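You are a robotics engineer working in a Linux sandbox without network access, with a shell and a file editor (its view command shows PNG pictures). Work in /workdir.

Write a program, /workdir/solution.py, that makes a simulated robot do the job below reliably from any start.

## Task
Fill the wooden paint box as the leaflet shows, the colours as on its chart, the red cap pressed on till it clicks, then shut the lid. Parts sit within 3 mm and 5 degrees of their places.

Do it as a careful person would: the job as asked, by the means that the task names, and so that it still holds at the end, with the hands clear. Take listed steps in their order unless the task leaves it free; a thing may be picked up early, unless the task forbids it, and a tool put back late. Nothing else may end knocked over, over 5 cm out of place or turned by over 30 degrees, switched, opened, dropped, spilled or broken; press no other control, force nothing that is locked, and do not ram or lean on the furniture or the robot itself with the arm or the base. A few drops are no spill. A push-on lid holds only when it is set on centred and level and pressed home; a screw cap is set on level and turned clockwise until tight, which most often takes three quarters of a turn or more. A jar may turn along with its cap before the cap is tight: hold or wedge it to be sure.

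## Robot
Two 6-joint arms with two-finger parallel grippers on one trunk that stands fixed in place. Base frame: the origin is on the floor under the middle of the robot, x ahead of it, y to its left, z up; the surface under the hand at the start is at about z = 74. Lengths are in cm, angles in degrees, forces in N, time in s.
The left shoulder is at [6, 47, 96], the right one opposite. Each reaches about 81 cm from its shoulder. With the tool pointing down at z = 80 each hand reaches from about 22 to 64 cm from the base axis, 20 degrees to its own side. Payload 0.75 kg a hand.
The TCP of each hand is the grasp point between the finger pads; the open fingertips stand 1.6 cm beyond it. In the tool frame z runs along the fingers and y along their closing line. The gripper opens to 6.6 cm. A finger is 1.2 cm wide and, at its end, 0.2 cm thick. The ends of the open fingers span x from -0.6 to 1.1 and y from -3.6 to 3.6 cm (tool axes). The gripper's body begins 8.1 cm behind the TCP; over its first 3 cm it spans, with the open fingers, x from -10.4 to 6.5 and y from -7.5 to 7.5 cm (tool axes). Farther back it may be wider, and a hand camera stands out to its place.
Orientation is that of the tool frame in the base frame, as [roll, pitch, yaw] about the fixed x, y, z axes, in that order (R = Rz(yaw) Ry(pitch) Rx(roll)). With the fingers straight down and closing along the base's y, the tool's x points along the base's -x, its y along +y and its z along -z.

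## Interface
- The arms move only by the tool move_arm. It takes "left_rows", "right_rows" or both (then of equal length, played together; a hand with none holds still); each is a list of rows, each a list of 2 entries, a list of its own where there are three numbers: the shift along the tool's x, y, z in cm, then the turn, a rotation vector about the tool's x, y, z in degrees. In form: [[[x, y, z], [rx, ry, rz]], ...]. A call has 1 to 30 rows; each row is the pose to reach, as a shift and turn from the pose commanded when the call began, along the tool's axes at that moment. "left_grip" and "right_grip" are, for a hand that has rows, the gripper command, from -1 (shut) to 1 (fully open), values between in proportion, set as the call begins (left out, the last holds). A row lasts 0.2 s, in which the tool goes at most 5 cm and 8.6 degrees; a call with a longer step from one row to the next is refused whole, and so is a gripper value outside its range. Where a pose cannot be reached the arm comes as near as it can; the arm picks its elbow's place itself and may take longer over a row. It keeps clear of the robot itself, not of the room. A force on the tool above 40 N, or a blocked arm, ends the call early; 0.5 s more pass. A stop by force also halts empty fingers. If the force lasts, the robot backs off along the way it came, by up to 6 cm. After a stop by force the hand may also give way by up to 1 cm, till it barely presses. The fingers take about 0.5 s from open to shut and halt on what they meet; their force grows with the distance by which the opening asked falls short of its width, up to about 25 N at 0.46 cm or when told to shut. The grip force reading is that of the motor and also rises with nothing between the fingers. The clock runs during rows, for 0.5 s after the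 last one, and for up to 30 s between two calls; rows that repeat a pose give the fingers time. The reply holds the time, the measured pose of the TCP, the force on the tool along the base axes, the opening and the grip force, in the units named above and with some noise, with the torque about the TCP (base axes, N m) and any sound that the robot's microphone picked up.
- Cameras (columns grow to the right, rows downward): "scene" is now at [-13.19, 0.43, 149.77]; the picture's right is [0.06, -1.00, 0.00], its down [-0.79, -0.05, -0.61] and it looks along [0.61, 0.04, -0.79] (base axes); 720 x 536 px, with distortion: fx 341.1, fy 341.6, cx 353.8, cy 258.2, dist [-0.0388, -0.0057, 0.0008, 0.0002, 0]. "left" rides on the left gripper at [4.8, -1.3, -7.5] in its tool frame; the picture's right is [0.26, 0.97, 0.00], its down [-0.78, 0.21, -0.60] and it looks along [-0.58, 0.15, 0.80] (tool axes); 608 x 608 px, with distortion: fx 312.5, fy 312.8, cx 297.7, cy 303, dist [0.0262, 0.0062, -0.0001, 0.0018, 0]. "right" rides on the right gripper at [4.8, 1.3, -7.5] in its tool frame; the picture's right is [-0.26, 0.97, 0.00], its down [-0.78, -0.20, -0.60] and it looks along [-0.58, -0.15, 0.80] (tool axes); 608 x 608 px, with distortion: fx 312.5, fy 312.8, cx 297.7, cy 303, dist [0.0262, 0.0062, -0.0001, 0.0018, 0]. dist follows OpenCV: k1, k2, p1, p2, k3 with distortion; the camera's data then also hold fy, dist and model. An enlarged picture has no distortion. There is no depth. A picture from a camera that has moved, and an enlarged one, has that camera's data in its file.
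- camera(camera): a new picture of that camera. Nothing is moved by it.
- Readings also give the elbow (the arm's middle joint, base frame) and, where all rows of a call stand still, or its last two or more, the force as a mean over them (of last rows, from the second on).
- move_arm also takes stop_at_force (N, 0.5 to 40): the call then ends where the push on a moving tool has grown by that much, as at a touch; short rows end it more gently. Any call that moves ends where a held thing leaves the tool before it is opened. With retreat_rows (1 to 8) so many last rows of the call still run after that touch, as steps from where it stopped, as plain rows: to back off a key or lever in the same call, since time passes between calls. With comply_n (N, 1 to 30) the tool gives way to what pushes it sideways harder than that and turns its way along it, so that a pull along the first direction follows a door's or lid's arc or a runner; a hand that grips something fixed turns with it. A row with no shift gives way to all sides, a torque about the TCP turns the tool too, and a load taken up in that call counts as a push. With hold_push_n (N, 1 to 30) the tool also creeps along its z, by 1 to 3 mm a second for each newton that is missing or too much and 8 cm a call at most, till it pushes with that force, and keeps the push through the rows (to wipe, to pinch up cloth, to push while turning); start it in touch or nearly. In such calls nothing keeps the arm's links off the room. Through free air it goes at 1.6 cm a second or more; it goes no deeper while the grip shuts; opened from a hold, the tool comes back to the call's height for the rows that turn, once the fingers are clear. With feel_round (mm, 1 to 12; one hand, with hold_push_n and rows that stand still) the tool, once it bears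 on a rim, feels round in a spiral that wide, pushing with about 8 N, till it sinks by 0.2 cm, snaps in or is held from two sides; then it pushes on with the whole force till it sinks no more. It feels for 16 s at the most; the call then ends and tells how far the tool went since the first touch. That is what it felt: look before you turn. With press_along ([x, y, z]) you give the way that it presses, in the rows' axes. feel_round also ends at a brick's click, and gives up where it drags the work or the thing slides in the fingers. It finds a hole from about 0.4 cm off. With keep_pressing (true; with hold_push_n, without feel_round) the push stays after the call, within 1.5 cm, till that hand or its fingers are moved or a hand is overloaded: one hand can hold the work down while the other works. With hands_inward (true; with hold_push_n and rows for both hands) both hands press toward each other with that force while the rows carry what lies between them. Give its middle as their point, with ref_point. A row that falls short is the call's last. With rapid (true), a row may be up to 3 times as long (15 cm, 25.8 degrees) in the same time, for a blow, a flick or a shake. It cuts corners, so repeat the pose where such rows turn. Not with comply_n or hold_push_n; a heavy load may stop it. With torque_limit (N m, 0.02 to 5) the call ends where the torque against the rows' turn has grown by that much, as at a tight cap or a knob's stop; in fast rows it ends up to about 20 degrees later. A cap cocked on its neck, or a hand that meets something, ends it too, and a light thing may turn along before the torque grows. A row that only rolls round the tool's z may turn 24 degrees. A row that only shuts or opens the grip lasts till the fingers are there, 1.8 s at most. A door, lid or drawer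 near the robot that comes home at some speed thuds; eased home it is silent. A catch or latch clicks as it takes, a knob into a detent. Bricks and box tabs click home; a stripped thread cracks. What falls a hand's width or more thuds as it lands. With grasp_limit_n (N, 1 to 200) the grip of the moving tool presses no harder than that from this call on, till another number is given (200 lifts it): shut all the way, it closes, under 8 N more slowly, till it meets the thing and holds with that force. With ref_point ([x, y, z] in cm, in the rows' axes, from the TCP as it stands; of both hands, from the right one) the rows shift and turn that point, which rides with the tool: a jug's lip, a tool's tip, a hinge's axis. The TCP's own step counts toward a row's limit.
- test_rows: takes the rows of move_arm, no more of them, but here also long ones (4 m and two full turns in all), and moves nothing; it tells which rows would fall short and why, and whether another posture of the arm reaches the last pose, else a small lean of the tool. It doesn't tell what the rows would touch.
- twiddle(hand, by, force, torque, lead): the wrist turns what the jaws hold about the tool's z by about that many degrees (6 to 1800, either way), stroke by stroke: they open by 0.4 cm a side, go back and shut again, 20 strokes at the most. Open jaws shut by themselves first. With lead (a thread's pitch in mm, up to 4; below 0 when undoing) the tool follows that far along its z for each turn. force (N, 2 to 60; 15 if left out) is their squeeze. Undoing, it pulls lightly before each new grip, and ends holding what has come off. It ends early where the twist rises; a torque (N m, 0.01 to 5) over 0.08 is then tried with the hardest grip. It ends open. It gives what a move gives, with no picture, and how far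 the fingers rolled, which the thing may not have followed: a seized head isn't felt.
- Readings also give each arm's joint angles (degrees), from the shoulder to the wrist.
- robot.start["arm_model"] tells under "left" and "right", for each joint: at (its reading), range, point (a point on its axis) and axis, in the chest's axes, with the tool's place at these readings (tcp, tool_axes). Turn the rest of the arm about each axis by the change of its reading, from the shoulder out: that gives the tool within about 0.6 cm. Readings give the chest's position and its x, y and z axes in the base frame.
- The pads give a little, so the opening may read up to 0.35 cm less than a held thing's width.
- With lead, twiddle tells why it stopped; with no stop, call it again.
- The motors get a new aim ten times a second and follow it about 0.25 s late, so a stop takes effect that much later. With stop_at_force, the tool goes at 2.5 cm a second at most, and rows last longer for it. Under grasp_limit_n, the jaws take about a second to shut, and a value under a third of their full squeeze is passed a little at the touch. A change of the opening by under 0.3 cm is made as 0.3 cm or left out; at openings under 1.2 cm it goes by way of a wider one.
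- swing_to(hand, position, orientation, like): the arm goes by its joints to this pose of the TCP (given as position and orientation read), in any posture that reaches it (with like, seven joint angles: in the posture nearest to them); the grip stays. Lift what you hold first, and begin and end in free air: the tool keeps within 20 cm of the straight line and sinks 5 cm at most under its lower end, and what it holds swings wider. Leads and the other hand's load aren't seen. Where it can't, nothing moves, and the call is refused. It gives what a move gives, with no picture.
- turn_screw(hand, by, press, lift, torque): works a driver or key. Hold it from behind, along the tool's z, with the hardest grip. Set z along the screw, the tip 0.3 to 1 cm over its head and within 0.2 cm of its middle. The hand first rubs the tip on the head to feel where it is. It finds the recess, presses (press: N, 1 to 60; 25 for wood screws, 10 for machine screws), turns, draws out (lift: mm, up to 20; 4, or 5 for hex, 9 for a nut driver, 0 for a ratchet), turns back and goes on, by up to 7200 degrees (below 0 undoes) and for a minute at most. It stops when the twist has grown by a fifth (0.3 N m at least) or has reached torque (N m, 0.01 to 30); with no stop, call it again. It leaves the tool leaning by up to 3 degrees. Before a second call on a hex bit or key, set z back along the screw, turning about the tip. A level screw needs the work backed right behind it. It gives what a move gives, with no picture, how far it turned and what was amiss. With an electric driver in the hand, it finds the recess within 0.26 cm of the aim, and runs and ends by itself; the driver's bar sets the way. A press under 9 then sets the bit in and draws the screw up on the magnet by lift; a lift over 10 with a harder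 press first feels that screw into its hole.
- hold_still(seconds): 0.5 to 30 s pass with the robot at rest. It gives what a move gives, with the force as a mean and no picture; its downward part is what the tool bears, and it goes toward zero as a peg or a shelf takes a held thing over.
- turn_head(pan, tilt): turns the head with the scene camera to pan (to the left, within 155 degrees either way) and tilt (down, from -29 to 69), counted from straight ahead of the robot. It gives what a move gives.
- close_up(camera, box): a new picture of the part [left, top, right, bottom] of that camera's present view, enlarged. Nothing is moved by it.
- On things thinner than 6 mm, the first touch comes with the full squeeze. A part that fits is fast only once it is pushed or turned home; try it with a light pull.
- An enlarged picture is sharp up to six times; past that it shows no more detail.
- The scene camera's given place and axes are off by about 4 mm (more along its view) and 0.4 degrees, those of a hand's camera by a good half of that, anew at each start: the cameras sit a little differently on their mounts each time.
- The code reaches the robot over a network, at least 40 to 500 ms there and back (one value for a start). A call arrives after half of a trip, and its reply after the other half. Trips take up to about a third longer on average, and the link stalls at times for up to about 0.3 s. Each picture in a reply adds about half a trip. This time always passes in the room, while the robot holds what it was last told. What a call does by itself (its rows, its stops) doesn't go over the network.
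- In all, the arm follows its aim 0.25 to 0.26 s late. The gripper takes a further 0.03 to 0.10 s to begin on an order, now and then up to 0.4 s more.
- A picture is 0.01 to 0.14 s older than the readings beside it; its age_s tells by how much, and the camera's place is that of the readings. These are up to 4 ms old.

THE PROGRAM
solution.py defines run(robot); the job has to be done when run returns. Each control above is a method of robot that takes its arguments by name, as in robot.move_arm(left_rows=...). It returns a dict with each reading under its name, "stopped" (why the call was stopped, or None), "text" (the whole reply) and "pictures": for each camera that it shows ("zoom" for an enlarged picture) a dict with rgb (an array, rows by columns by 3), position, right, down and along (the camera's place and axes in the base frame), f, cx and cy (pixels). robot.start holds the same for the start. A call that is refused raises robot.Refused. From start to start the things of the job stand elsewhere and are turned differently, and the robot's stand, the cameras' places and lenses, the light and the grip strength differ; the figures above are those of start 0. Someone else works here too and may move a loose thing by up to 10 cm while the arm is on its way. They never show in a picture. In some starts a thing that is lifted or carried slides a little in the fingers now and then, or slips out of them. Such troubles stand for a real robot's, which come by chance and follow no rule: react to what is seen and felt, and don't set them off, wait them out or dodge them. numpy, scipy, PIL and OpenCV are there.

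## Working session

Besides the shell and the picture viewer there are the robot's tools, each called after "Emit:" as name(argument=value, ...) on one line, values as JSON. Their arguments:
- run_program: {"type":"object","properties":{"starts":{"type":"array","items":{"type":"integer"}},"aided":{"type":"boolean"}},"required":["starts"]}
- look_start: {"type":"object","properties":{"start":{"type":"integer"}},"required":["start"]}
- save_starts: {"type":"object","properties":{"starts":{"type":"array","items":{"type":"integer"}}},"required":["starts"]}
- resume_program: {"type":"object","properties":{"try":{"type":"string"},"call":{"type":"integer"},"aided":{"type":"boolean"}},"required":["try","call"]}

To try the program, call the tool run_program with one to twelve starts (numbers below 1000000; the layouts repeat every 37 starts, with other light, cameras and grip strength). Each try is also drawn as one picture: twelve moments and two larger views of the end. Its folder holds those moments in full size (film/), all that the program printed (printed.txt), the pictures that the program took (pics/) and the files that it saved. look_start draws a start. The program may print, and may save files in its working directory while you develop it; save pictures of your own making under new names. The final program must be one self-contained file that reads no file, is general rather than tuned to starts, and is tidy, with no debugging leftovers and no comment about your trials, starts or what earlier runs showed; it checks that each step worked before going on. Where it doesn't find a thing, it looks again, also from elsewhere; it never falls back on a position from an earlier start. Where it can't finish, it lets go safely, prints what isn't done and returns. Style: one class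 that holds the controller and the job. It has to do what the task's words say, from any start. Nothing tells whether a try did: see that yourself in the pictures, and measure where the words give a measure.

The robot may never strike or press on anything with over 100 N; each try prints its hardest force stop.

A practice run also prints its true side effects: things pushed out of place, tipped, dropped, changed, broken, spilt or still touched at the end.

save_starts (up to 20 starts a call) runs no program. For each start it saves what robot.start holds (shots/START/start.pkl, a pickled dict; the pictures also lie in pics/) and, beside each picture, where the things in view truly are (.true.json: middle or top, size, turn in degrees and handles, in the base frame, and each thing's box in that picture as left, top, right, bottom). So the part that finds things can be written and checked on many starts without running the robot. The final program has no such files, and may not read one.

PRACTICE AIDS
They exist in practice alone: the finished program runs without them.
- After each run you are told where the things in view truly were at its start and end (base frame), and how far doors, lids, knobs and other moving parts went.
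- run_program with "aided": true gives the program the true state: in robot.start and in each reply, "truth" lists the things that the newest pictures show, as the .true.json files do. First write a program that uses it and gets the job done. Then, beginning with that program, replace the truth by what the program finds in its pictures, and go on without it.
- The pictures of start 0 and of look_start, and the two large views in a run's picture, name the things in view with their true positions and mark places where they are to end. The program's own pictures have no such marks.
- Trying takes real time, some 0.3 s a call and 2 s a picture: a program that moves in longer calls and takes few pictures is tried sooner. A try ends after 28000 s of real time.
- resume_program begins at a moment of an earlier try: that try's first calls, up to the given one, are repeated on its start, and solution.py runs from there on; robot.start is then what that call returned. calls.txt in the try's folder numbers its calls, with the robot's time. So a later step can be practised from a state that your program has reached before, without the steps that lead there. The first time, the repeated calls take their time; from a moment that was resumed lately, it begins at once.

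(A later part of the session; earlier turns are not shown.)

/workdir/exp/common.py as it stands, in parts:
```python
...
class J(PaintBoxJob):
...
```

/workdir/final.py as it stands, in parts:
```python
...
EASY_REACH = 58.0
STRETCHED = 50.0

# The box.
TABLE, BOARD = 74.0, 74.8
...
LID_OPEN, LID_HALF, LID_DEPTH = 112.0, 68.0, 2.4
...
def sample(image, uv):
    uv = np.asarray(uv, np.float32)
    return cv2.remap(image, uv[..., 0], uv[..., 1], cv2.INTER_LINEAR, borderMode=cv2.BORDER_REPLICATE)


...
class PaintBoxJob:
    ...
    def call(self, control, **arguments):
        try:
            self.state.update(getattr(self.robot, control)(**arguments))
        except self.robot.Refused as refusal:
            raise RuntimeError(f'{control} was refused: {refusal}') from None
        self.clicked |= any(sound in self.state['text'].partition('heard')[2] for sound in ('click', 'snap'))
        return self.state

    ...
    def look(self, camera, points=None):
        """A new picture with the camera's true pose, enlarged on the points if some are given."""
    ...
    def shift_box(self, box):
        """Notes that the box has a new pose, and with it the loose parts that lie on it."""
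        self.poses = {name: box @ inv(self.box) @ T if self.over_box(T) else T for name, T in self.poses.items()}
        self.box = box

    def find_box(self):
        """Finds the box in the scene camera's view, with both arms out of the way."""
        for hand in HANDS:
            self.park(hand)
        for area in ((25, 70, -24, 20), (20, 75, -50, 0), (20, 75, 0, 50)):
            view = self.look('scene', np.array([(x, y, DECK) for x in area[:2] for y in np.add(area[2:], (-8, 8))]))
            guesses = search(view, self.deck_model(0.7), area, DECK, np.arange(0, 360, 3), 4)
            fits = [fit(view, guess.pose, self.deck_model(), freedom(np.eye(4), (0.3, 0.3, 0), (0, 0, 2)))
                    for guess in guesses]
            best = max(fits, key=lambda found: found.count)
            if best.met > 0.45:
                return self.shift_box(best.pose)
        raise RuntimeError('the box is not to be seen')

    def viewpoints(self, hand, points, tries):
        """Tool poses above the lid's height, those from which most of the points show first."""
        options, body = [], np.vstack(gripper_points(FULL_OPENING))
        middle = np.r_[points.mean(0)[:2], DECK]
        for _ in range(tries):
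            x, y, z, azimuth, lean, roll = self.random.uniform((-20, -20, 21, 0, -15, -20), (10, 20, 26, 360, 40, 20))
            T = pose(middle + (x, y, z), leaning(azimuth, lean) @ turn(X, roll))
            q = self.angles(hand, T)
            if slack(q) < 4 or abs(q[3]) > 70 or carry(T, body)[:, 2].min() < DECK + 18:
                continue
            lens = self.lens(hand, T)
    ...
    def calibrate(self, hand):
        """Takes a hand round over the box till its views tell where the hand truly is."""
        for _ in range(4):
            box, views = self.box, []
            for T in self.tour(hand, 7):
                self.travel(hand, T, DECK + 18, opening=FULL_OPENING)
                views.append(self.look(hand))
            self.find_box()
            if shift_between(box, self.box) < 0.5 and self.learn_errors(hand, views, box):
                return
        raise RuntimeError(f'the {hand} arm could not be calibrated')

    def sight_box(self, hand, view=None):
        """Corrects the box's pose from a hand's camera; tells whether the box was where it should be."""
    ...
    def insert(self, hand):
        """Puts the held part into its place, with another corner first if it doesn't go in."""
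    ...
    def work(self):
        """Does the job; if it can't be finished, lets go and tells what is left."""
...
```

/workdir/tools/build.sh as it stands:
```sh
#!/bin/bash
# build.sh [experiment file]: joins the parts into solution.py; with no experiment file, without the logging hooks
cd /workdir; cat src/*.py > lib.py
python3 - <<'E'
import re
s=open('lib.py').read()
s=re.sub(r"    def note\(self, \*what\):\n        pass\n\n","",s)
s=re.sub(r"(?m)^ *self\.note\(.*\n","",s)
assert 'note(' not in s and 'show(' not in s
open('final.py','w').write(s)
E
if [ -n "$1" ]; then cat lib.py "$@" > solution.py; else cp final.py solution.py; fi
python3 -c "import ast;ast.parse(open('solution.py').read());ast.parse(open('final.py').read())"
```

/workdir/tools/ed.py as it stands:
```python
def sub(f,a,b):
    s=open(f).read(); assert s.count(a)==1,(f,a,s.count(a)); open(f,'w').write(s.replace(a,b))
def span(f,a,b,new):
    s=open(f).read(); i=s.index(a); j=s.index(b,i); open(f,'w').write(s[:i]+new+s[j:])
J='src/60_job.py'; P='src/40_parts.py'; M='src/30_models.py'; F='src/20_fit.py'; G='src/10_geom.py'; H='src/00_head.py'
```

View /workdir/view/a.png

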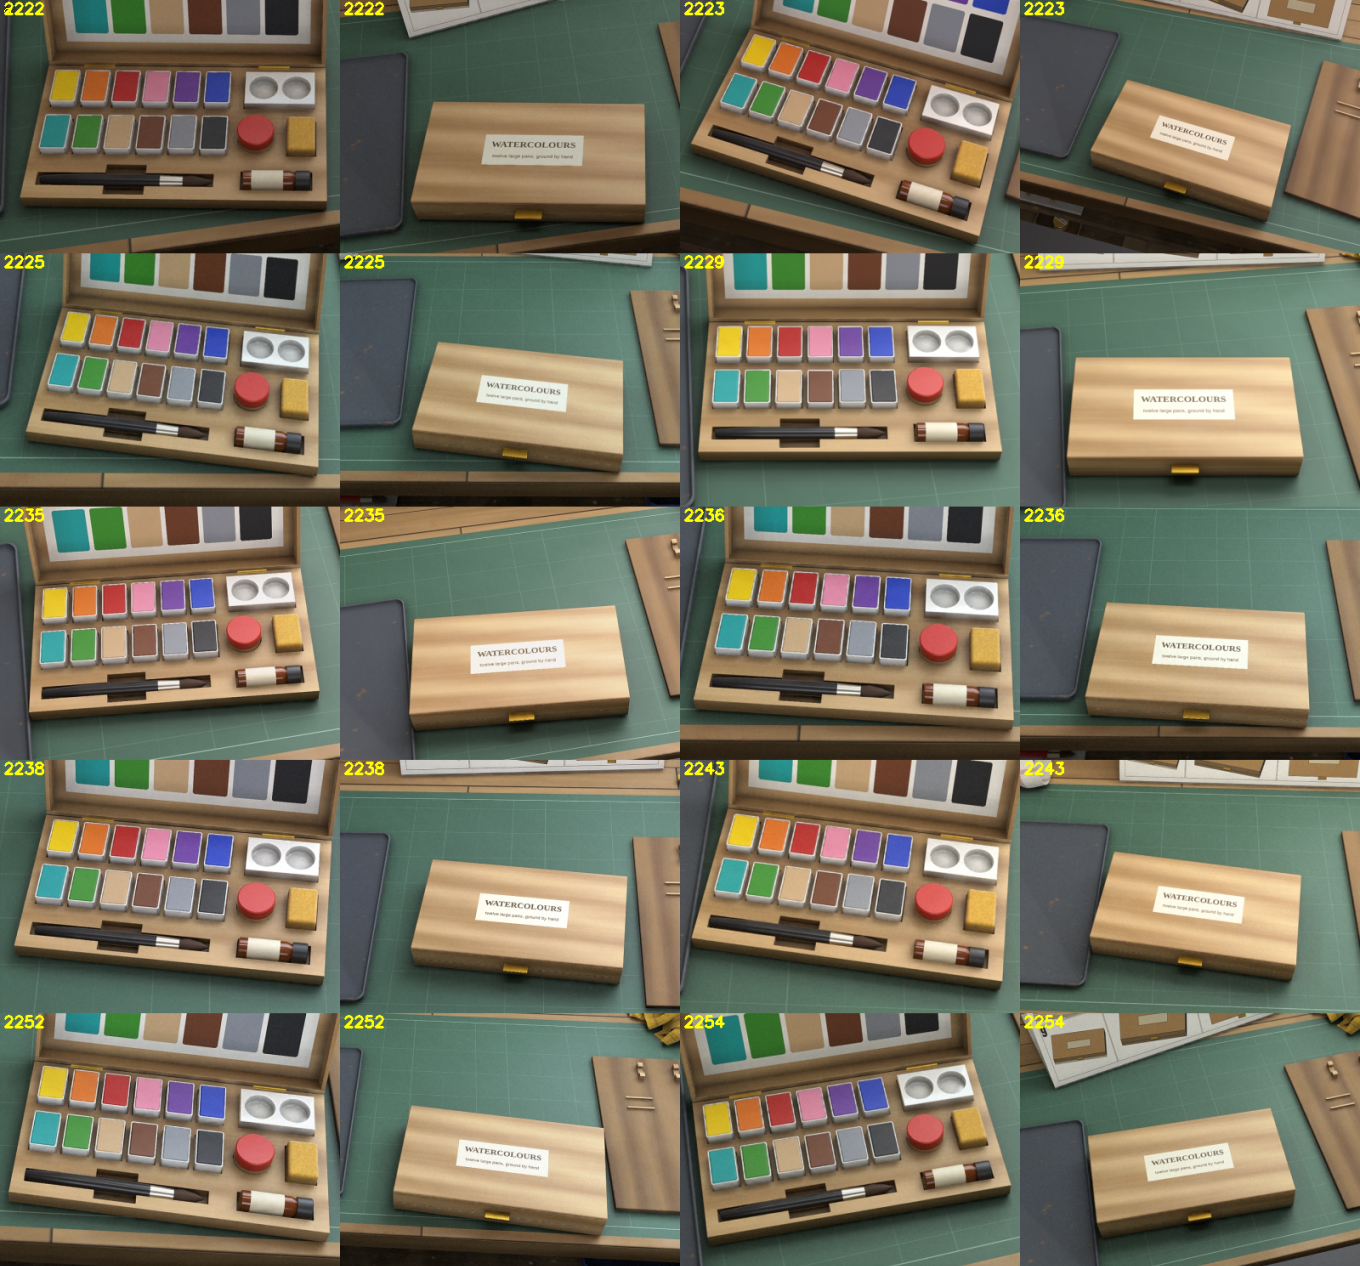

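```bash
cd /workdir && cp -r src /tmp/src_bak_046 && python3 - <<'E'
import sys; sys.path.insert(0,'tools')
from ed import *
sub(J,'''    def find_box(self):
        """Finds the box in the scene camera's view, with both arms out of the way."""
''','''    def scan_box(self):
        """Looks for the open box with the scene camera, both arms out of the way; tells whether it found it."""
''')
sub(J,'''                return self.shift_box(best.pose)
        raise RuntimeError('the box is not to be seen')
''','''                self.shift_box(best.pose)
                return True
        return False

    def find_box(self):
        """Finds the box, with the head turned this way and that if need be."""
        pans = [0, 25, -25]
        while not self.scan_box():
            if not pans:
                raise RuntimeError('the box is not to be seen')
            self.call('turn_head', pan=pans.pop(0), tilt=HEAD_TILT)
            self.lenses['scene'] = self.look('scene')
''')
sub(J,'''        try:
            self.find_box()
            angles, off = np.arange(28, LID_OPEN + 1, 4), 0.05
        except RuntimeError:
            angles, off = np.arange(0, 45, 4), 0.4
''','''        angles, off = (np.arange(28, LID_OPEN + 1, 4), 0.05) if self.scan_box() else (np.arange(0, 45, 4), 0.4)
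''')
sub(H,"STRETCHED = 50.0\n","STRETCHED = 50.0\nHEAD_TILT = 52.0\n")
E
cat > exp/head.py <<'E'
def run(robot):
    j=J(robot)
    j.call('turn_head',pan=-100,tilt=20); j.lenses['scene']=j.look('scene')
    j.work()
E
tools/build.sh exp/common.py exp/head.py; awk 'length>120' final.py; grep -n "def survey_room" -B22 final.py | head -5 >/dev/null; sed -n '/def learn_errors/,/return False/p' final.py
```

```text
    def learn_errors(self, hand, views, box):
        """Learns how the camera sits by the fingers, and its colour cast and the arm's errors by views of the box.

        The errors that the plainest views show help to make out the others. Tells whether enough views agree.
        """
        arm = self.arms[hand]
        fingers = [fit(altered(view, pose=arm.camera, hidden=0 * view.hidden), np.eye(4), finger_edges,
                       freedom(arm.camera, (0.17, 0.17, 0.25), 0.25)) for view in views]
        mounts = [np.r_[found.pose[:3, 3], rotvec(found.pose)] for found in fingers if found.met > 0.7]
        if not mounts:
            return False
```

Emit:
run_program(starts=[2228])

```text
start 2228: the program ran to its end; ended at 1347 s after 757 calls; force stops 0; side effects: none; picture: runs/047_start2228/film.png
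truly, at the start (base frame, cm): wooden paint box middle [49.2, -0.9, 74.8], turned 115.0 degrees; yellow paint pan middle [32.2, 21.2, 75.2], turned -92.0 degrees; orange paint pan middle [45.6, 26.8, 75.2], turned -29.0 degrees; red paint pan middle [46.0, 21.2, 75.2], turned -88.0 degrees; pink paint pan middle [29.4, 38.9, 74.8], turned 87.0 degrees; purple paint pan middle [46.0, 32.8, 75.2], turned -95.0 degrees; blue paint pan middle [52.9, 32.8, 75.2], turned -86.0 degrees; teal paint pan middle [39.1, 27.0, 75.2], turned -88.0 degrees; green paint pan middle [39.1, 21.2, 75.2], turned -90.0 degrees; beige paint pan middle [52.9, 21.2, 75.2], turned -86.0 degrees; brown paint pan middle [54.2, 26.3, 75.2], turned -160.0 degrees; grey paint pan middle [41.5, 39.5, 74.8], turned 145.0 degrees; black paint pan middle [33.5, 29.6, 75.2], turned -150.0 degrees; mixing dish middle [40.0, -25.0, 75.6], turned -90.0 degrees; lifting pad middle [28.7, -28.3, 75.7], turned -43.0 degrees; water pot middle [30.2, -43.9, 75.0], turned -132.0 degrees
truly, at the end (base frame, cm): wooden paint box middle [38.9, 2.6, 74.8], turned -97.0 degrees; yellow paint pan middle [44.5, 13.3, 75.7], turned 83.0 degrees; orange paint pan middle [44.2, 10.4, 75.7], turned -97.0 degrees; red paint pan middle [43.8, 7.6, 75.7], turned -97.0 degrees; pink paint pan middle [43.5, 4.7, 75.7], turned -97.0 degrees; purple paint pan middle [43.1, 1.8, 75.7], turned 83.0 degrees; blue paint pan middle [42.8, -1.1, 75.7], turned -97.0 degrees; teal paint pan middle [39.2, 14.0, 75.7], turned 84.0 degrees; green paint pan middle [38.9, 11.1, 75.7], turned 83.0 degrees; beige paint pan middle [38.6, 8.2, 75.7], turned -97.0 degrees; brown paint pan middle [38.2, 5.3, 75.7], turned 83.0 degrees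; grey paint pan middle [37.9, 2.4, 75.7], turned -97.0 degrees; black paint pan middle [37.6, -0.5, 75.7], turned -97.0 degrees; mixing dish middle [42.2, -6.9, 75.7], turned -97.0 degrees; water pot cap middle [37.2, -4.2, 76.7], turned -116.0 degrees; blue sieve middle [53.5, -57.7, 75.5], turned -120.0 degrees
The paint box is filled and shut.
```

```bash
cd /workdir && tools/build.sh && cmp solution.py final.py && grep -nE "open\(|pickle|imwrite|note\(|truth|\btime\b" solution.py; grep -n "#" solution.py; python3 - <<'E'
import random
r=random.Random(); L=r.sample(range(37),12); print([37*r.randrange(3000,27000)+l for l in L],L)
E
```

```text
20:# The arms.
36:# The box.
939:    # Readings and pictures.
993:    # Moving.
1138:    # Finding the box, and by it the arms' errors.
1285:    # Bringing the box within both arms' reach.
1422:    # Finding the parts.
1549:    # Choosing how to take hold.
1646:    # Taking a part and putting it in.
1796:                    # Between two pans the fingers have room to open only near the top.
1831:            # On its edge the pad fits the pocket too, and shows the same colour.
1895:    # Shutting the lid.
1981:    # The job.
[145726, 669832, 209620, 867114, 601518, 658210, 450745, 902337, 792443, 561784, 830134, 734236] [20, 21, 15, 19, 9, 17, 11, 18, 14, 13, 2, 8]
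```

Emit:
run_program(starts=[145726,669832,209620,867114,601518,658210,450745,902337,792443,561784,830134,734236])

```text
start 145726: the program ran to its end; ended at 1237 s after 766 calls; force stops 0; side effects: none; picture: runs/048_start145726/film.png
truly, at the start (base frame, cm): wooden paint box middle [55.2, 1.7, 74.8], turned -8.0 degrees; yellow paint pan middle [42.5, 20.5, 75.2], turned -96.0 degrees; orange paint pan middle [62.6, 31.3, 75.2], turned -34.0 degrees; red paint pan middle [56.3, 19.5, 75.2], turned -92.0 degrees; pink paint pan middle [42.9, 26.3, 75.2], turned -97.0 degrees; purple paint pan middle [39.6, 39.4, 74.8], turned -123.0 degrees; blue paint pan middle [59.9, 39.1, 74.8], turned -97.0 degrees; teal paint pan middle [49.8, 25.8, 75.2], turned -92.0 degrees; green paint pan middle [49.4, 20.0, 75.2], turned -94.0 degrees; beige paint pan middle [63.1, 19.0, 75.2], turned -90.0 degrees; brown paint pan middle [51.9, 30.7, 75.2], turned -160.0 degrees; grey paint pan middle [37.2, 32.2, 74.8], turned 177.0 degrees; black paint pan middle [43.3, 32.1, 75.2], turned -98.0 degrees; mixing dish middle [48.4, -44.7, 74.8], turned -102.0 degrees; lifting pad middle [32.4, -31.6, 75.4], turned -49.0 degrees; water pot middle [52.7, -33.6, 75.8], turned 143.0 degrees
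truly, at the end (base frame, cm): wooden paint box middle [39.5, 2.6, 74.8], turned -94.0 degrees; yellow paint pan middle [44.7, 13.5, 75.7], turned 86.0 degrees; orange paint pan middle [44.5, 10.6, 75.7], turned 86.0 degrees; red paint pan middle [44.2, 7.7, 75.7], turned -94.0 degrees; pink paint pan middle [44.0, 4.8, 75.7], turned 86.0 degrees; purple paint pan middle [43.8, 1.9, 75.7], turned -94.0 degrees; blue paint pan middle [43.6, -1.0, 75.7], turned -94.0 degrees; teal paint pan middle [39.4, 13.9, 75.7], turned -94.0 degrees; green paint pan middle [39.2, 11.0, 75.7], turned -94.0 degrees; beige paint pan middle [39.0, 8.1, 75.7], turned -94.0 degrees; brown paint pan middle [38.8, 5.2, 75.7], turned 86.0 degrees; grey paint pan middle [38.6, 2.3, 75.7], turned -94.0 degrees; black paint pan middle [38.4, -0.6, 75.7], turned 86.0 degrees; mixing dish middle [43.2, -6.9, 75.7], turned -94.0 degrees; blue sieve middle [58.5, -57.7, 75.5], turned -120.0 degrees; red sieve middle [58.5, -68.5, 75.5], turned -69.0 degrees
Trying again: the fingers did not get round the beige.
The paint box is filled and shut.

start 669832: the program ran to its end; ended at 1290 s after 822 calls; force stops 0; side effects: none; picture: runs/048_start669832/film.png
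truly, at the start (base frame, cm): wooden paint box middle [47.2, -1.6, 74.8], turned 158.0 degrees; yellow paint pan middle [37.7, 21.0, 75.2], turned -94.0 degrees; orange paint pan middle [60.6, 39.5, 74.8], turned 20.0 degrees; red paint pan middle [51.5, 20.5, 75.2], turned -90.0 degrees; pink paint pan middle [33.2, 41.2, 74.8], turned -38.0 degrees; purple paint pan middle [51.9, 32.1, 75.2], turned -97.0 degrees; blue paint pan middle [58.8, 31.8, 75.2], turned -88.0 degrees; teal paint pan middle [45.9, 29.0, 75.2], turned -123.0 degrees; green paint pan middle [44.6, 20.7, 75.2], turned -92.0 degrees; beige paint pan middle [58.4, 20.2, 75.2], turned -88.0 degrees; brown paint pan middle [38.4, 27.9, 75.2], turned 180.0 degrees; grey paint pan middle [55.8, 25.8, 75.2], turned -68.0 degrees; black paint pan middle [36.4, 33.9, 75.2], turned 139.0 degrees; mixing dish middle [34.7, -30.2, 75.6], turned -50.0 degrees; lifting pad middle [50.7, -37.1, 75.7], turned 62.0 degrees; water pot middle [45.2, -33.2, 75.8], turned -94.0 degrees
truly, at the end (base frame, cm): wooden paint box middle [39.0, 2.7, 74.8], turned -95.0 degrees; yellow paint pan middle [44.4, 13.6, 75.7], turned 85.0 degrees; orange paint pan middle [44.1, 10.6, 75.7], turned 85.0 degrees; red paint pan middle [43.8, 7.7, 75.7], turned -95.0 degrees; pink paint pan middle [43.6, 4.9, 75.7], turned 84.0 degrees; purple paint pan middle [43.4, 2.0, 75.7], turned -95.0 degrees; blue paint pan middle [43.2, -0.9, 75.7], turned -95.0 degrees; teal paint pan middle [39.1, 14.0, 75.7], turned 85.0 degrees; green paint pan middle [38.8, 11.1, 75.7], turned -95.0 degrees; beige paint pan middle [38.6, 8.3, 75.7], turned -95.0 degrees; brown paint pan middle [38.3, 5.3, 75.7], turned -95.0 degrees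; grey paint pan middle [38.2, 2.5, 75.7], turned -95.0 degrees; black paint pan middle [37.8, -0.4, 75.7], turned -95.0 degrees; mixing dish middle [42.6, -6.8, 75.7], turned 85.0 degrees; blue sieve middle [58.5, -57.7, 75.5], turned -120.0 degrees; red sieve middle [58.5, -68.5, 75.5], turned -69.0 degrees
The paint box is filled and shut.

start 209620: the program ran to its end; ended at 1487 s after 736 calls; force stops 0; side effects: none; picture: runs/048_start209620/film.png
truly, at the start (base frame, cm): wooden paint box middle [50.1, -6.3, 74.8], turned 168.0 degrees; yellow paint pan middle [29.5, 14.3, 75.2], turned -91.0 degrees; orange paint pan middle [50.1, 20.3, 75.2], turned -89.0 degrees; red paint pan middle [43.3, 14.5, 75.2], turned -87.0 degrees; pink paint pan middle [29.4, 20.1, 75.2], turned -92.0 degrees; purple paint pan middle [39.7, 26.1, 75.2], turned -36.0 degrees; blue paint pan middle [50.2, 34.0, 74.8], turned -108.0 degrees; teal paint pan middle [36.3, 20.2, 75.2], turned -87.0 degrees; green paint pan middle [36.4, 14.4, 75.2], turned -89.0 degrees; beige paint pan middle [50.2, 14.6, 75.2], turned -85.0 degrees; brown paint pan middle [34.2, 25.6, 75.2], turned 6.0 degrees; grey paint pan middle [43.2, 20.3, 75.2], turned -83.0 degrees; black paint pan middle [50.8, 25.5, 75.2], turned -159.0 degrees; mixing dish middle [34.7, -49.1, 74.8], turned -83.0 degrees; lifting pad middle [45.2, -34.1, 75.7], turned 12.0 degrees; water pot middle [30.0, -31.8, 75.5], turned 99.0 degrees
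truly, at the end (base frame, cm): wooden paint box middle [38.0, -4.2, 74.8], turned -95.0 degrees; yellow paint pan middle [43.5, 6.7, 75.7], turned 85.0 degrees; orange paint pan middle [43.2, 3.8, 75.7], turned -96.0 degrees; red paint pan middle [42.9, 0.9, 75.7], turned -96.0 degrees; pink paint pan middle [42.6, -2.0, 75.7], turned 84.0 degrees; purple paint pan middle [42.4, -4.9, 75.7], turned 84.0 degrees; blue paint pan middle [42.1, -7.7, 75.7], turned 85.0 degrees; teal paint pan middle [38.2, 7.2, 75.7], turned 84.0 degrees; green paint pan middle [37.9, 4.3, 75.7], turned 84.0 degrees; beige paint pan middle [37.6, 1.4, 75.7], turned -96.0 degrees; brown paint pan middle [37.4, -1.5, 75.7], turned 84.0 degrees; grey paint pan middle [37.1, -4.4, 75.7], turned 85.0 degrees; black paint pan middle [36.8, -7.3, 75.7], turned 85.0 degrees; mixing dish middle [41.5, -13.6, 75.7], turned 85.0 degrees; blue sieve middle [53.5, -62.7, 75.5], turned -120.0 degrees; red sieve middle [53.5, -73.5, 75.5], turned -69.0 degrees
The paint box is filled and shut.

start 867114: the program ran to its end; ended at 1538 s after 844 calls; force stops 0; side effects: none; picture: runs/048_start867114/film.png
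truly, at the start (base frame, cm): wooden paint box middle [38.0, -6.8, 74.8], turned -108.0 degrees; yellow paint pan middle [30.3, 15.4, 75.2], turned -92.0 degrees; orange paint pan middle [43.4, 26.9, 75.2], turned -1.0 degrees; red paint pan middle [44.1, 15.4, 75.2], turned -88.0 degrees; pink paint pan middle [30.3, 21.2, 75.2], turned -93.0 degrees; purple paint pan middle [56.9, 34.0, 74.8], turned -77.0 degrees; blue paint pan middle [38.0, 25.6, 75.2], turned 9.0 degrees; teal paint pan middle [30.9, 34.3, 74.8], turned -58.0 degrees; green paint pan middle [37.2, 15.4, 75.2], turned -90.0 degrees; beige paint pan middle [51.0, 15.4, 75.2], turned -86.0 degrees; brown paint pan middle [49.2, 33.5, 74.8], turned -94.0 degrees; grey paint pan middle [44.1, 21.2, 75.2], turned -83.0 degrees; black paint pan middle [30.3, 27.0, 75.2], turned -94.0 degrees; mixing dish middle [40.0, -30.0, 75.6], turned -90.0 degrees; lifting pad middle [33.1, -48.0, 74.9], turned -168.0 degrees; water pot middle [54.2, -48.2, 75.0], turned 136.0 degrees
truly, at the end (base frame, cm): wooden paint box middle [37.8, -2.8, 74.8], turned -97.0 degrees; yellow paint pan middle [43.5, 7.9, 75.7], turned 83.0 degrees; red paint pan middle [42.8, 2.1, 75.7], turned -97.0 degrees; pink paint pan middle [42.4, -0.8, 75.7], turned 83.0 degrees; blue paint pan middle [41.8, -6.5, 75.7], turned 83.0 degrees; teal paint pan middle [38.2, 8.5, 75.7], turned 83.0 degrees; green paint pan middle [37.9, 5.7, 75.7], turned -97.0 degrees; beige paint pan middle [37.5, 2.8, 75.7], turned -97.0 degrees; black paint pan middle [36.5, -5.8, 75.7], turned 83.0 degrees; mixing dish middle [41.1, -12.3, 75.7], turned -97.0 degrees; water pot cap middle [36.1, -9.7, 76.7], turned 118.0 degrees; blue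 sieve middle [53.5, -62.7, 75.5], turned -120.0 degrees; sundries board middle [42.6, -34.0, 74.8], turned -90.0 degrees; red sieve middle [53.5, -73.5, 75.5], turned -69.0 degrees
Trying again: the yellow has moved.
The paint box is filled and shut.

start 601518: the program ran to its end; ended at 1461 s after 847 calls; force stops 0; side effects: none; picture: runs/048_start601518/film.png
truly, at the start (base frame, cm): wooden paint box middle [49.5, -14.6, 74.8], turned 16.0 degrees; yellow paint pan middle [32.6, 9.0, 75.2], turned -92.0 degrees; orange paint pan middle [56.6, 29.3, 74.8], turned -126.0 degrees; red paint pan middle [46.4, 9.1, 75.2], turned -87.0 degrees; pink paint pan middle [32.6, 14.8, 75.2], turned -93.0 degrees; purple paint pan middle [54.0, 14.7, 75.2], turned -41.0 degrees; blue paint pan middle [36.2, 22.6, 75.2], turned 76.0 degrees; teal paint pan middle [38.7, 16.2, 75.2], turned 79.0 degrees; green paint pan middle [39.5, 9.0, 75.2], turned -90.0 degrees; beige paint pan middle [53.3, 9.1, 75.2], turned -85.0 degrees; brown paint pan middle [42.6, 22.1, 75.2], turned 49.0 degrees; grey paint pan middle [46.4, 14.9, 75.2], turned -83.0 degrees; black paint pan middle [27.4, 29.5, 74.8], turned -161.0 degrees; mixing dish middle [42.6, -53.9, 74.8], turned -17.0 degrees; lifting pad middle [46.2, -43.8, 75.7], turned -57.0 degrees; water pot middle [30.9, -43.7, 75.8], turned -44.0 degrees
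truly, at the end (base frame, cm): wooden paint box middle [37.9, -9.8, 74.8], turned -95.0 degrees; orange paint pan middle [43.1, -1.8, 75.7], turned -95.0 degrees; red paint pan middle [42.8, -4.7, 75.7], turned -95.0 degrees; pink paint pan middle [42.5, -7.6, 75.7], turned 85.0 degrees; purple paint pan middle [42.2, -10.5, 75.7], turned -95.0 degrees; blue paint pan middle [42.0, -13.4, 75.7], turned -95.0 degrees; teal paint pan middle [38.1, 1.6, 75.7], turned 85.0 degrees; green paint pan middle [37.8, -1.3, 75.7], turned -95.0 degrees; beige paint pan middle [37.6, -4.2, 75.7], turned -96.0 degrees; brown paint pan middle [37.3, -7.1, 75.7], turned -95.0 degrees; grey paint pan middle [37.0, -9.9, 75.7], turned -95.0 degrees; sundries board middle [42.6, -39.0, 74.8], turned -90.0 degrees; blue sieve middle [53.5, -67.7, 75.5], turned -120.0 degrees; red sieve middle [53.5, -78.5, 75.5], turned -69.0 degrees
The paint box is filled and shut.

start 658210: the program ran to its end; ended at 1230 s after 765 calls; force stops 0; side effects: none; picture: runs/048_start658210/film.png
truly, at the start (base frame, cm): wooden paint box middle [47.0, -1.3, 74.8], turned -52.0 degrees; yellow paint pan middle [38.2, 20.9, 75.2], turned -91.0 degrees; orange paint pan middle [56.9, 26.7, 75.2], turned -13.0 degrees; red paint pan middle [52.0, 21.1, 75.2], turned -87.0 degrees; pink paint pan middle [38.1, 26.7, 75.2], turned -93.0 degrees; purple paint pan middle [62.4, 39.3, 74.8], turned 45.0 degrees; blue paint pan middle [58.8, 32.8, 75.2], turned -85.0 degrees; teal paint pan middle [53.4, 39.5, 74.8], turned 99.0 degrees; green paint pan middle [45.1, 21.0, 75.2], turned -89.0 degrees; beige paint pan middle [58.9, 21.2, 75.2], turned -85.0 degrees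; brown paint pan middle [43.7, 30.2, 75.2], turned 91.0 degrees; grey paint pan middle [51.6, 29.1, 75.2], turned 48.0 degrees; black paint pan middle [36.5, 33.6, 75.2], turned 42.0 degrees; mixing dish middle [42.1, -44.9, 74.8], turned -7.0 degrees; lifting pad middle [48.2, -28.5, 75.7], turned -113.0 degrees; water pot middle [37.9, -23.9, 75.8], turned 62.0 degrees
truly, at the end (base frame, cm): wooden paint box middle [39.0, 2.3, 74.8], turned -94.0 degrees; yellow paint pan middle [44.3, 13.3, 75.7], turned 86.0 degrees; orange paint pan middle [44.0, 10.4, 75.7], turned 86.0 degrees; red paint pan middle [43.8, 7.5, 75.7], turned -94.0 degrees; pink paint pan middle [43.6, 4.6, 75.7], turned 85.0 degrees; purple paint pan middle [43.4, 1.7, 75.7], turned -94.0 degrees; blue paint pan middle [43.2, -1.2, 75.7], turned -94.0 degrees; teal paint pan middle [39.0, 13.7, 75.7], turned 85.0 degrees; green paint pan middle [38.7, 10.8, 75.7], turned -94.0 degrees; beige paint pan middle [38.6, 7.9, 75.7], turned -94.0 degrees; brown paint pan middle [38.3, 5.0, 75.7], turned -95.0 degrees; grey paint pan middle [38.1, 2.1, 75.7], turned -95.0 degrees; black paint pan middle [37.9, -0.8, 75.7], turned 85.0 degrees; mixing dish middle [42.7, -7.1, 75.7], turned 86.0 degrees; water pot cap middle [37.6, -4.6, 76.7], turned -147.0 degrees; blue sieve middle [58.5, -57.7, 75.5], turned -120.0 degrees
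The paint box is filled and shut.

start 450745: the program ran to its end; ended at 1560 s after 769 calls; force stops 0; side effects: none; picture: runs/048_start450745/film.png
truly, at the start (base frame, cm): wooden paint box middle [51.7, -5.5, 74.8], turned 60.0 degrees; yellow paint pan middle [37.1, 16.2, 75.2], turned -92.0 degrees; orange paint pan middle [57.2, 34.4, 74.8], turned 109.0 degrees; red paint pan middle [50.9, 16.2, 75.2], turned -88.0 degrees; pink paint pan middle [37.1, 22.0, 75.2], turned -93.0 degrees; purple paint pan middle [56.1, 27.8, 75.2], turned -86.0 degrees; blue paint pan middle [63.1, 33.5, 74.8], turned -120.0 degrees; teal paint pan middle [64.2, 19.9, 74.8], turned 7.0 degrees; green paint pan middle [44.0, 16.2, 75.2], turned -90.0 degrees; beige paint pan middle [57.8, 16.2, 75.2], turned -86.0 degrees; brown paint pan middle [44.0, 27.8, 75.2], turned -89.0 degrees; grey paint pan middle [55.1, 21.1, 75.2], turned -103.0 degrees; black paint pan middle [43.8, 22.7, 75.2], turned 176.0 degrees; mixing dish middle [49.3, -48.1, 74.8], turned -15.0 degrees; lifting pad middle [45.0, -39.5, 75.7], turned -85.0 degrees; water pot middle [53.5, -39.4, 75.8], turned 27.0 degrees
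truly, at the end (base frame, cm): wooden paint box middle [38.5, -1.3, 74.8], turned -96.0 degrees; yellow paint pan middle [44.1, 9.4, 75.7], turned 84.0 degrees; orange paint pan middle [43.8, 6.5, 75.7], turned 84.0 degrees; red paint pan middle [43.5, 3.6, 75.7], turned -96.0 degrees; pink paint pan middle [43.2, 0.8, 75.7], turned 84.0 degrees; purple paint pan middle [42.9, -2.1, 75.7], turned -96.0 degrees; blue paint pan middle [42.6, -5.0, 75.7], turned -96.0 degrees; teal paint pan middle [38.8, 10.0, 75.7], turned -97.0 degrees; green paint pan middle [38.5, 7.2, 75.7], turned -96.0 degrees; beige paint pan middle [38.2, 4.2, 75.7], turned -97.0 degrees; brown paint pan middle [37.9, 1.3, 75.7], turned 84.0 degrees; grey paint pan middle [37.7, -1.6, 75.7], turned -96.0 degrees; black paint pan middle [37.3, -4.4, 75.7], turned -96.0 degrees; mixing dish middle [42.0, -10.8, 75.7], turned 84.0 degrees; blue sieve middle [58.5, -62.7, 75.5], turned -120.0 degrees; sundries board middle [47.5, -34.0, 74.8], turned -90.0 degrees
Trying again: the orange has moved.
The paint box is filled and shut.

start 902337: the program ran to its end; ended at 1093 s after 693 calls; force stops 0; side effects: none; picture: runs/048_start902337/film.png
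truly, at the start (base frame, cm): wooden paint box middle [40.5, 4.3, 74.8], turned -103.0 degrees; yellow paint pan middle [32.1, 26.2, 75.2], turned -92.0 degrees; orange paint pan middle [41.0, 32.0, 75.2], turned 171.0 degrees; red paint pan middle [45.9, 26.2, 75.2], turned -88.0 degrees; pink paint pan middle [30.1, 36.3, 75.2], turned 19.0 degrees; purple paint pan middle [45.9, 37.8, 75.2], turned -95.0 degrees; blue paint pan middle [54.9, 35.5, 75.2], turned 19.0 degrees; teal paint pan middle [29.4, 44.5, 74.8], turned 121.0 degrees; green paint pan middle [39.0, 26.2, 75.2], turned -90.0 degrees; beige paint pan middle [52.8, 26.2, 75.2], turned -86.0 degrees; brown paint pan middle [48.7, 44.6, 74.8], turned -60.0 degrees; grey paint pan middle [45.9, 32.0, 75.2], turned -83.0 degrees; black paint pan middle [40.2, 38.4, 75.2], turned 173.0 degrees; mixing dish middle [47.1, -28.2, 75.6], turned -179.0 degrees; lifting pad middle [47.2, -38.3, 74.9], turned -57.0 degrees; water pot middle [37.8, -31.9, 75.8], turned -55.0 degrees
truly, at the end (base frame, cm): wooden paint box middle [39.2, 2.4, 74.8], turned -95.0 degrees; yellow paint pan middle [44.6, 13.2, 75.7], turned 85.0 degrees; orange paint pan middle [44.3, 10.3, 75.7], turned 85.0 degrees; red paint pan middle [44.1, 7.4, 75.7], turned 85.0 degrees; pink paint pan middle [43.7, 4.5, 75.7], turned 84.0 degrees; purple paint pan middle [43.5, 1.7, 75.7], turned 85.0 degrees; blue paint pan middle [43.2, -1.2, 75.7], turned -95.0 degrees; teal paint pan middle [39.3, 13.7, 75.7], turned -95.0 degrees; green paint pan middle [39.0, 10.9, 75.7], turned 85.0 degrees; beige paint pan middle [38.8, 8.0, 75.7], turned -95.0 degrees; brown paint pan middle [38.5, 5.0, 75.7], turned 85.0 degrees; grey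 paint pan middle [38.3, 2.2, 75.7], turned 84.0 degrees; black paint pan middle [38.0, -0.7, 75.7], turned -96.0 degrees; mixing dish middle [42.7, -7.1, 75.7], turned -96.0 degrees; red sieve middle [53.5, -63.5, 75.5], turned -69.0 degrees; blue sieve middle [53.5, -52.7, 75.5], turned -120.0 degrees
Trying again: the yellow is not where it was.
The paint box is filled and shut.

start 792443: the program ran to its end; ended at 1095 s after 692 calls; force stops 0; side effects: none; picture: runs/048_start792443/film.png
truly, at the start (base frame, cm): wooden paint box middle [50.9, 3.3, 74.8], turned 58.0 degrees; yellow paint pan middle [29.2, 26.0, 75.2], turned -91.0 degrees; orange paint pan middle [57.7, 43.6, 74.8], turned -179.0 degrees; red paint pan middle [43.0, 26.0, 75.2], turned -87.0 degrees; pink paint pan middle [32.6, 30.7, 75.2], turned 35.0 degrees; purple paint pan middle [42.9, 37.6, 75.2], turned -95.0 degrees; blue paint pan middle [45.3, 31.9, 75.2], turned -16.0 degrees; teal paint pan middle [38.8, 43.9, 74.8], turned 84.0 degrees; green paint pan middle [36.1, 26.0, 75.2], turned -89.0 degrees; beige paint pan middle [49.9, 26.1, 75.2], turned -85.0 degrees; brown paint pan middle [36.0, 37.6, 75.2], turned -89.0 degrees; grey paint pan middle [40.0, 31.8, 75.2], turned -158.0 degrees; black paint pan middle [29.1, 36.7, 75.2], turned -119.0 degrees; mixing dish middle [38.6, -22.1, 75.6], turned 0.0 degrees; lifting pad middle [51.8, -35.4, 75.4], turned 55.0 degrees; water pot middle [44.9, -38.0, 75.0], turned 136.0 degrees
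truly, at the end (base frame, cm): wooden paint box middle [39.2, 4.1, 74.8], turned -94.0 degrees; yellow paint pan middle [44.4, 15.1, 75.7], turned 86.0 degrees; orange paint pan middle [44.2, 12.2, 75.7], turned 86.0 degrees; red paint pan middle [44.0, 9.3, 75.7], turned 86.0 degrees; pink paint pan middle [43.8, 6.4, 75.7], turned 85.0 degrees; purple paint pan middle [43.6, 3.5, 75.7], turned 85.0 degrees; blue paint pan middle [43.4, 0.6, 75.7], turned 86.0 degrees; teal paint pan middle [39.2, 15.5, 75.7], turned -94.0 degrees; green paint pan middle [38.9, 12.6, 75.7], turned 86.0 degrees; beige paint pan middle [38.7, 9.7, 75.7], turned -94.0 degrees; brown paint pan middle [38.6, 6.8, 75.7], turned 86.0 degrees; grey paint pan middle [38.3, 3.9, 75.7], turned -95.0 degrees; black paint pan middle [38.1, 1.0, 75.7], turned -94.0 degrees; mixing dish middle [42.9, -5.3, 75.7], turned 86.0 degrees; water pot cap middle [37.8, -2.8, 76.7], turned 176.0 degrees; blue sieve middle [53.5, -52.7, 75.5], turned -120.0 degrees
The paint box is filled and shut.

start 561784: the program ran to its end; ended at 1340 s after 816 calls; force stops 0; side effects: none; picture: runs/048_start561784/film.png
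truly, at the start (base frame, cm): wooden paint box middle [57.2, -4.8, 74.8], turned -88.0 degrees; yellow paint pan middle [41.8, 15.4, 75.2], turned -91.0 degrees; orange paint pan middle [67.7, 34.2, 74.8], turned 135.0 degrees; red paint pan middle [55.6, 15.4, 75.2], turned -87.0 degrees; pink paint pan middle [41.8, 22.9, 75.2], turned 124.0 degrees; purple paint pan middle [55.5, 27.0, 75.2], turned -95.0 degrees; blue paint pan middle [62.4, 27.1, 75.2], turned -86.0 degrees; teal paint pan middle [49.6, 20.4, 75.2], turned 160.0 degrees; green paint pan middle [48.7, 15.4, 75.2], turned -89.0 degrees; beige paint pan middle [62.5, 15.5, 75.2], turned -85.0 degrees; brown paint pan middle [42.7, 28.4, 75.2], turned 8.0 degrees; grey paint pan middle [48.1, 26.9, 75.2], turned -150.0 degrees; black paint pan middle [47.9, 34.4, 74.8], turned 162.0 degrees; mixing dish middle [56.0, -40.5, 75.6], turned -92.0 degrees; lifting pad middle [38.7, -41.2, 75.7], turned 76.0 degrees; water pot middle [43.9, -33.9, 75.8], turned -104.0 degrees
truly, at the end (base frame, cm): wooden paint box middle [42.4, -1.9, 74.8], turned -94.0 degrees; yellow paint pan middle [47.5, 9.0, 75.7], turned 86.0 degrees; orange paint pan middle [47.3, 6.1, 75.7], turned 86.0 degrees; red paint pan middle [47.2, 3.2, 75.7], turned -94.0 degrees; pink paint pan middle [47.0, 0.4, 75.7], turned -94.0 degrees; purple paint pan middle [46.7, -2.5, 75.7], turned -94.0 degrees; blue paint pan middle [46.6, -5.4, 75.7], turned -94.0 degrees; teal paint pan middle [42.2, 9.4, 75.7], turned -94.0 degrees; green paint pan middle [42.0, 6.5, 75.7], turned -94.0 degrees; beige paint pan middle [41.9, 3.7, 75.7], turned -94.0 degrees; brown paint pan middle [41.7, 0.8, 75.7], turned 86.0 degrees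; grey paint pan middle [41.5, -2.1, 75.7], turned -94.0 degrees; black paint pan middle [41.3, -5.0, 75.7], turned -94.0 degrees; travel brush middle [37.3, 3.0, 75.5], turned 176.0 degrees; sundries board middle [52.9, -34.0, 74.8], turned -90.0 degrees
The paint box is filled and shut.

start 830134: the program ran to its end; ended at 1152 s after 685 calls; force stops 0; side effects: none; picture: runs/048_start830134/film.png
truly, at the start (base frame, cm): wooden paint box middle [42.6, -1.0, 74.8], turned -113.0 degrees; yellow paint pan middle [37.1, 21.2, 75.2], turned -92.0 degrees; orange paint pan middle [57.8, 27.0, 75.2], turned -90.0 degrees; red paint pan middle [50.9, 21.2, 75.2], turned -88.0 degrees; pink paint pan middle [39.0, 27.9, 75.2], turned -162.0 degrees; purple paint pan middle [51.1, 39.1, 74.8], turned -81.0 degrees; blue paint pan middle [57.8, 32.8, 75.2], turned -86.0 degrees; teal paint pan middle [44.0, 27.0, 75.2], turned -88.0 degrees; green paint pan middle [44.0, 21.2, 75.2], turned -90.0 degrees; beige paint pan middle [57.8, 21.2, 75.2], turned -86.0 degrees; brown paint pan middle [37.4, 39.5, 74.8], turned -61.0 degrees; grey paint pan middle [51.0, 30.4, 75.2], turned 59.0 degrees; black paint pan middle [44.3, 39.2, 74.8], turned -71.0 degrees; mixing dish middle [31.7, -39.5, 75.3], turned 94.0 degrees; lifting pad middle [36.6, -27.7, 75.7], turned 31.0 degrees; water pot middle [49.7, -40.0, 75.5], turned -122.0 degrees
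truly, at the end (base frame, cm): wooden paint box middle [38.7, 0.8, 74.8], turned -97.0 degrees; yellow paint pan middle [44.3, 11.5, 75.7], turned 83.0 degrees; orange paint pan middle [44.0, 8.6, 75.7], turned 83.0 degrees; red paint pan middle [43.7, 5.7, 75.7], turned -97.0 degrees; pink paint pan middle [43.3, 2.8, 75.7], turned -97.0 degrees; purple paint pan middle [43.0, 0.0, 75.7], turned -97.0 degrees; blue paint pan middle [42.6, -2.9, 75.7], turned -97.0 degrees; teal paint pan middle [39.1, 12.1, 75.7], turned 83.0 degrees; green paint pan middle [38.7, 9.2, 75.7], turned -97.0 degrees; beige paint pan middle [38.4, 6.3, 75.7], turned -97.0 degrees; brown paint pan middle [38.1, 3.4, 75.7], turned 83.0 degrees; grey paint pan middle [37.8, 0.6, 75.7], turned -97.0 degrees; black paint pan middle [37.4, -2.3, 75.7], turned 83.0 degrees; mixing dish middle [41.9, -8.8, 75.7], turned 83.0 degrees; water pot cap middle [36.9, -6.1, 76.7], turned -25.0 degrees; blue sieve middle [58.5, -57.7, 75.5], turned -120.0 degrees
Trying again: the cap is not where it was.
The paint box is filled and shut.

start 734236: the program ran to its end; ended at 1367 s after 781 calls; force stops 0; side effects: none; picture: runs/048_start734236/film.png
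truly, at the start (base frame, cm): wooden paint box middle [49.2, -0.9, 74.8], turned 115.0 degrees; yellow paint pan middle [32.1, 21.2, 75.2], turned -92.0 degrees; orange paint pan middle [45.6, 26.8, 75.2], turned -29.0 degrees; red paint pan middle [45.9, 21.2, 75.2], turned -88.0 degrees; pink paint pan middle [29.4, 38.9, 74.8], turned 87.0 degrees; purple paint pan middle [45.9, 32.8, 75.2], turned -95.0 degrees; blue paint pan middle [52.8, 32.8, 75.2], turned -86.0 degrees; teal paint pan middle [39.0, 27.0, 75.2], turned -88.0 degrees; green paint pan middle [39.0, 21.2, 75.2], turned -90.0 degrees; beige paint pan middle [52.8, 21.2, 75.2], turned -86.0 degrees; brown paint pan middle [54.2, 26.3, 75.2], turned -160.0 degrees; grey paint pan middle [41.5, 39.5, 74.8], turned 145.0 degrees; black paint pan middle [33.5, 29.6, 75.2], turned -150.0 degrees; mixing dish middle [40.0, -25.0, 75.6], turned -90.0 degrees; lifting pad middle [28.7, -28.3, 75.7], turned -43.0 degrees; water pot middle [30.2, -43.9, 75.0], turned -132.0 degrees
truly, at the end (base frame, cm): wooden paint box middle [38.7, 3.0, 74.8], turned -94.0 degrees; yellow paint pan middle [44.0, 13.9, 75.7], turned 86.0 degrees; orange paint pan middle [43.8, 11.0, 75.7], turned -94.0 degrees; red paint pan middle [43.5, 8.1, 75.7], turned -94.0 degrees; pink paint pan middle [43.4, 5.2, 75.7], turned -94.0 degrees; purple paint pan middle [43.1, 2.3, 75.7], turned 86.0 degrees; blue paint pan middle [42.9, -0.6, 75.7], turned -94.0 degrees; teal paint pan middle [38.7, 14.3, 75.7], turned 86.0 degrees; green paint pan middle [38.4, 11.5, 75.7], turned 86.0 degrees; beige paint pan middle [38.3, 8.6, 75.7], turned -94.0 degrees; brown paint pan middle [38.0, 5.7, 75.7], turned 85.0 degrees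; grey paint pan middle [37.8, 2.8, 75.7], turned -94.0 degrees; black paint pan middle [37.6, -0.1, 75.7], turned -95.0 degrees; mixing dish middle [42.5, -6.4, 75.7], turned -94.0 degrees; blue sieve middle [53.5, -57.7, 75.5], turned -120.0 degrees; red sieve middle [53.5, -68.5, 75.5], turned -69.0 degrees
The paint box is filled and shut.
```

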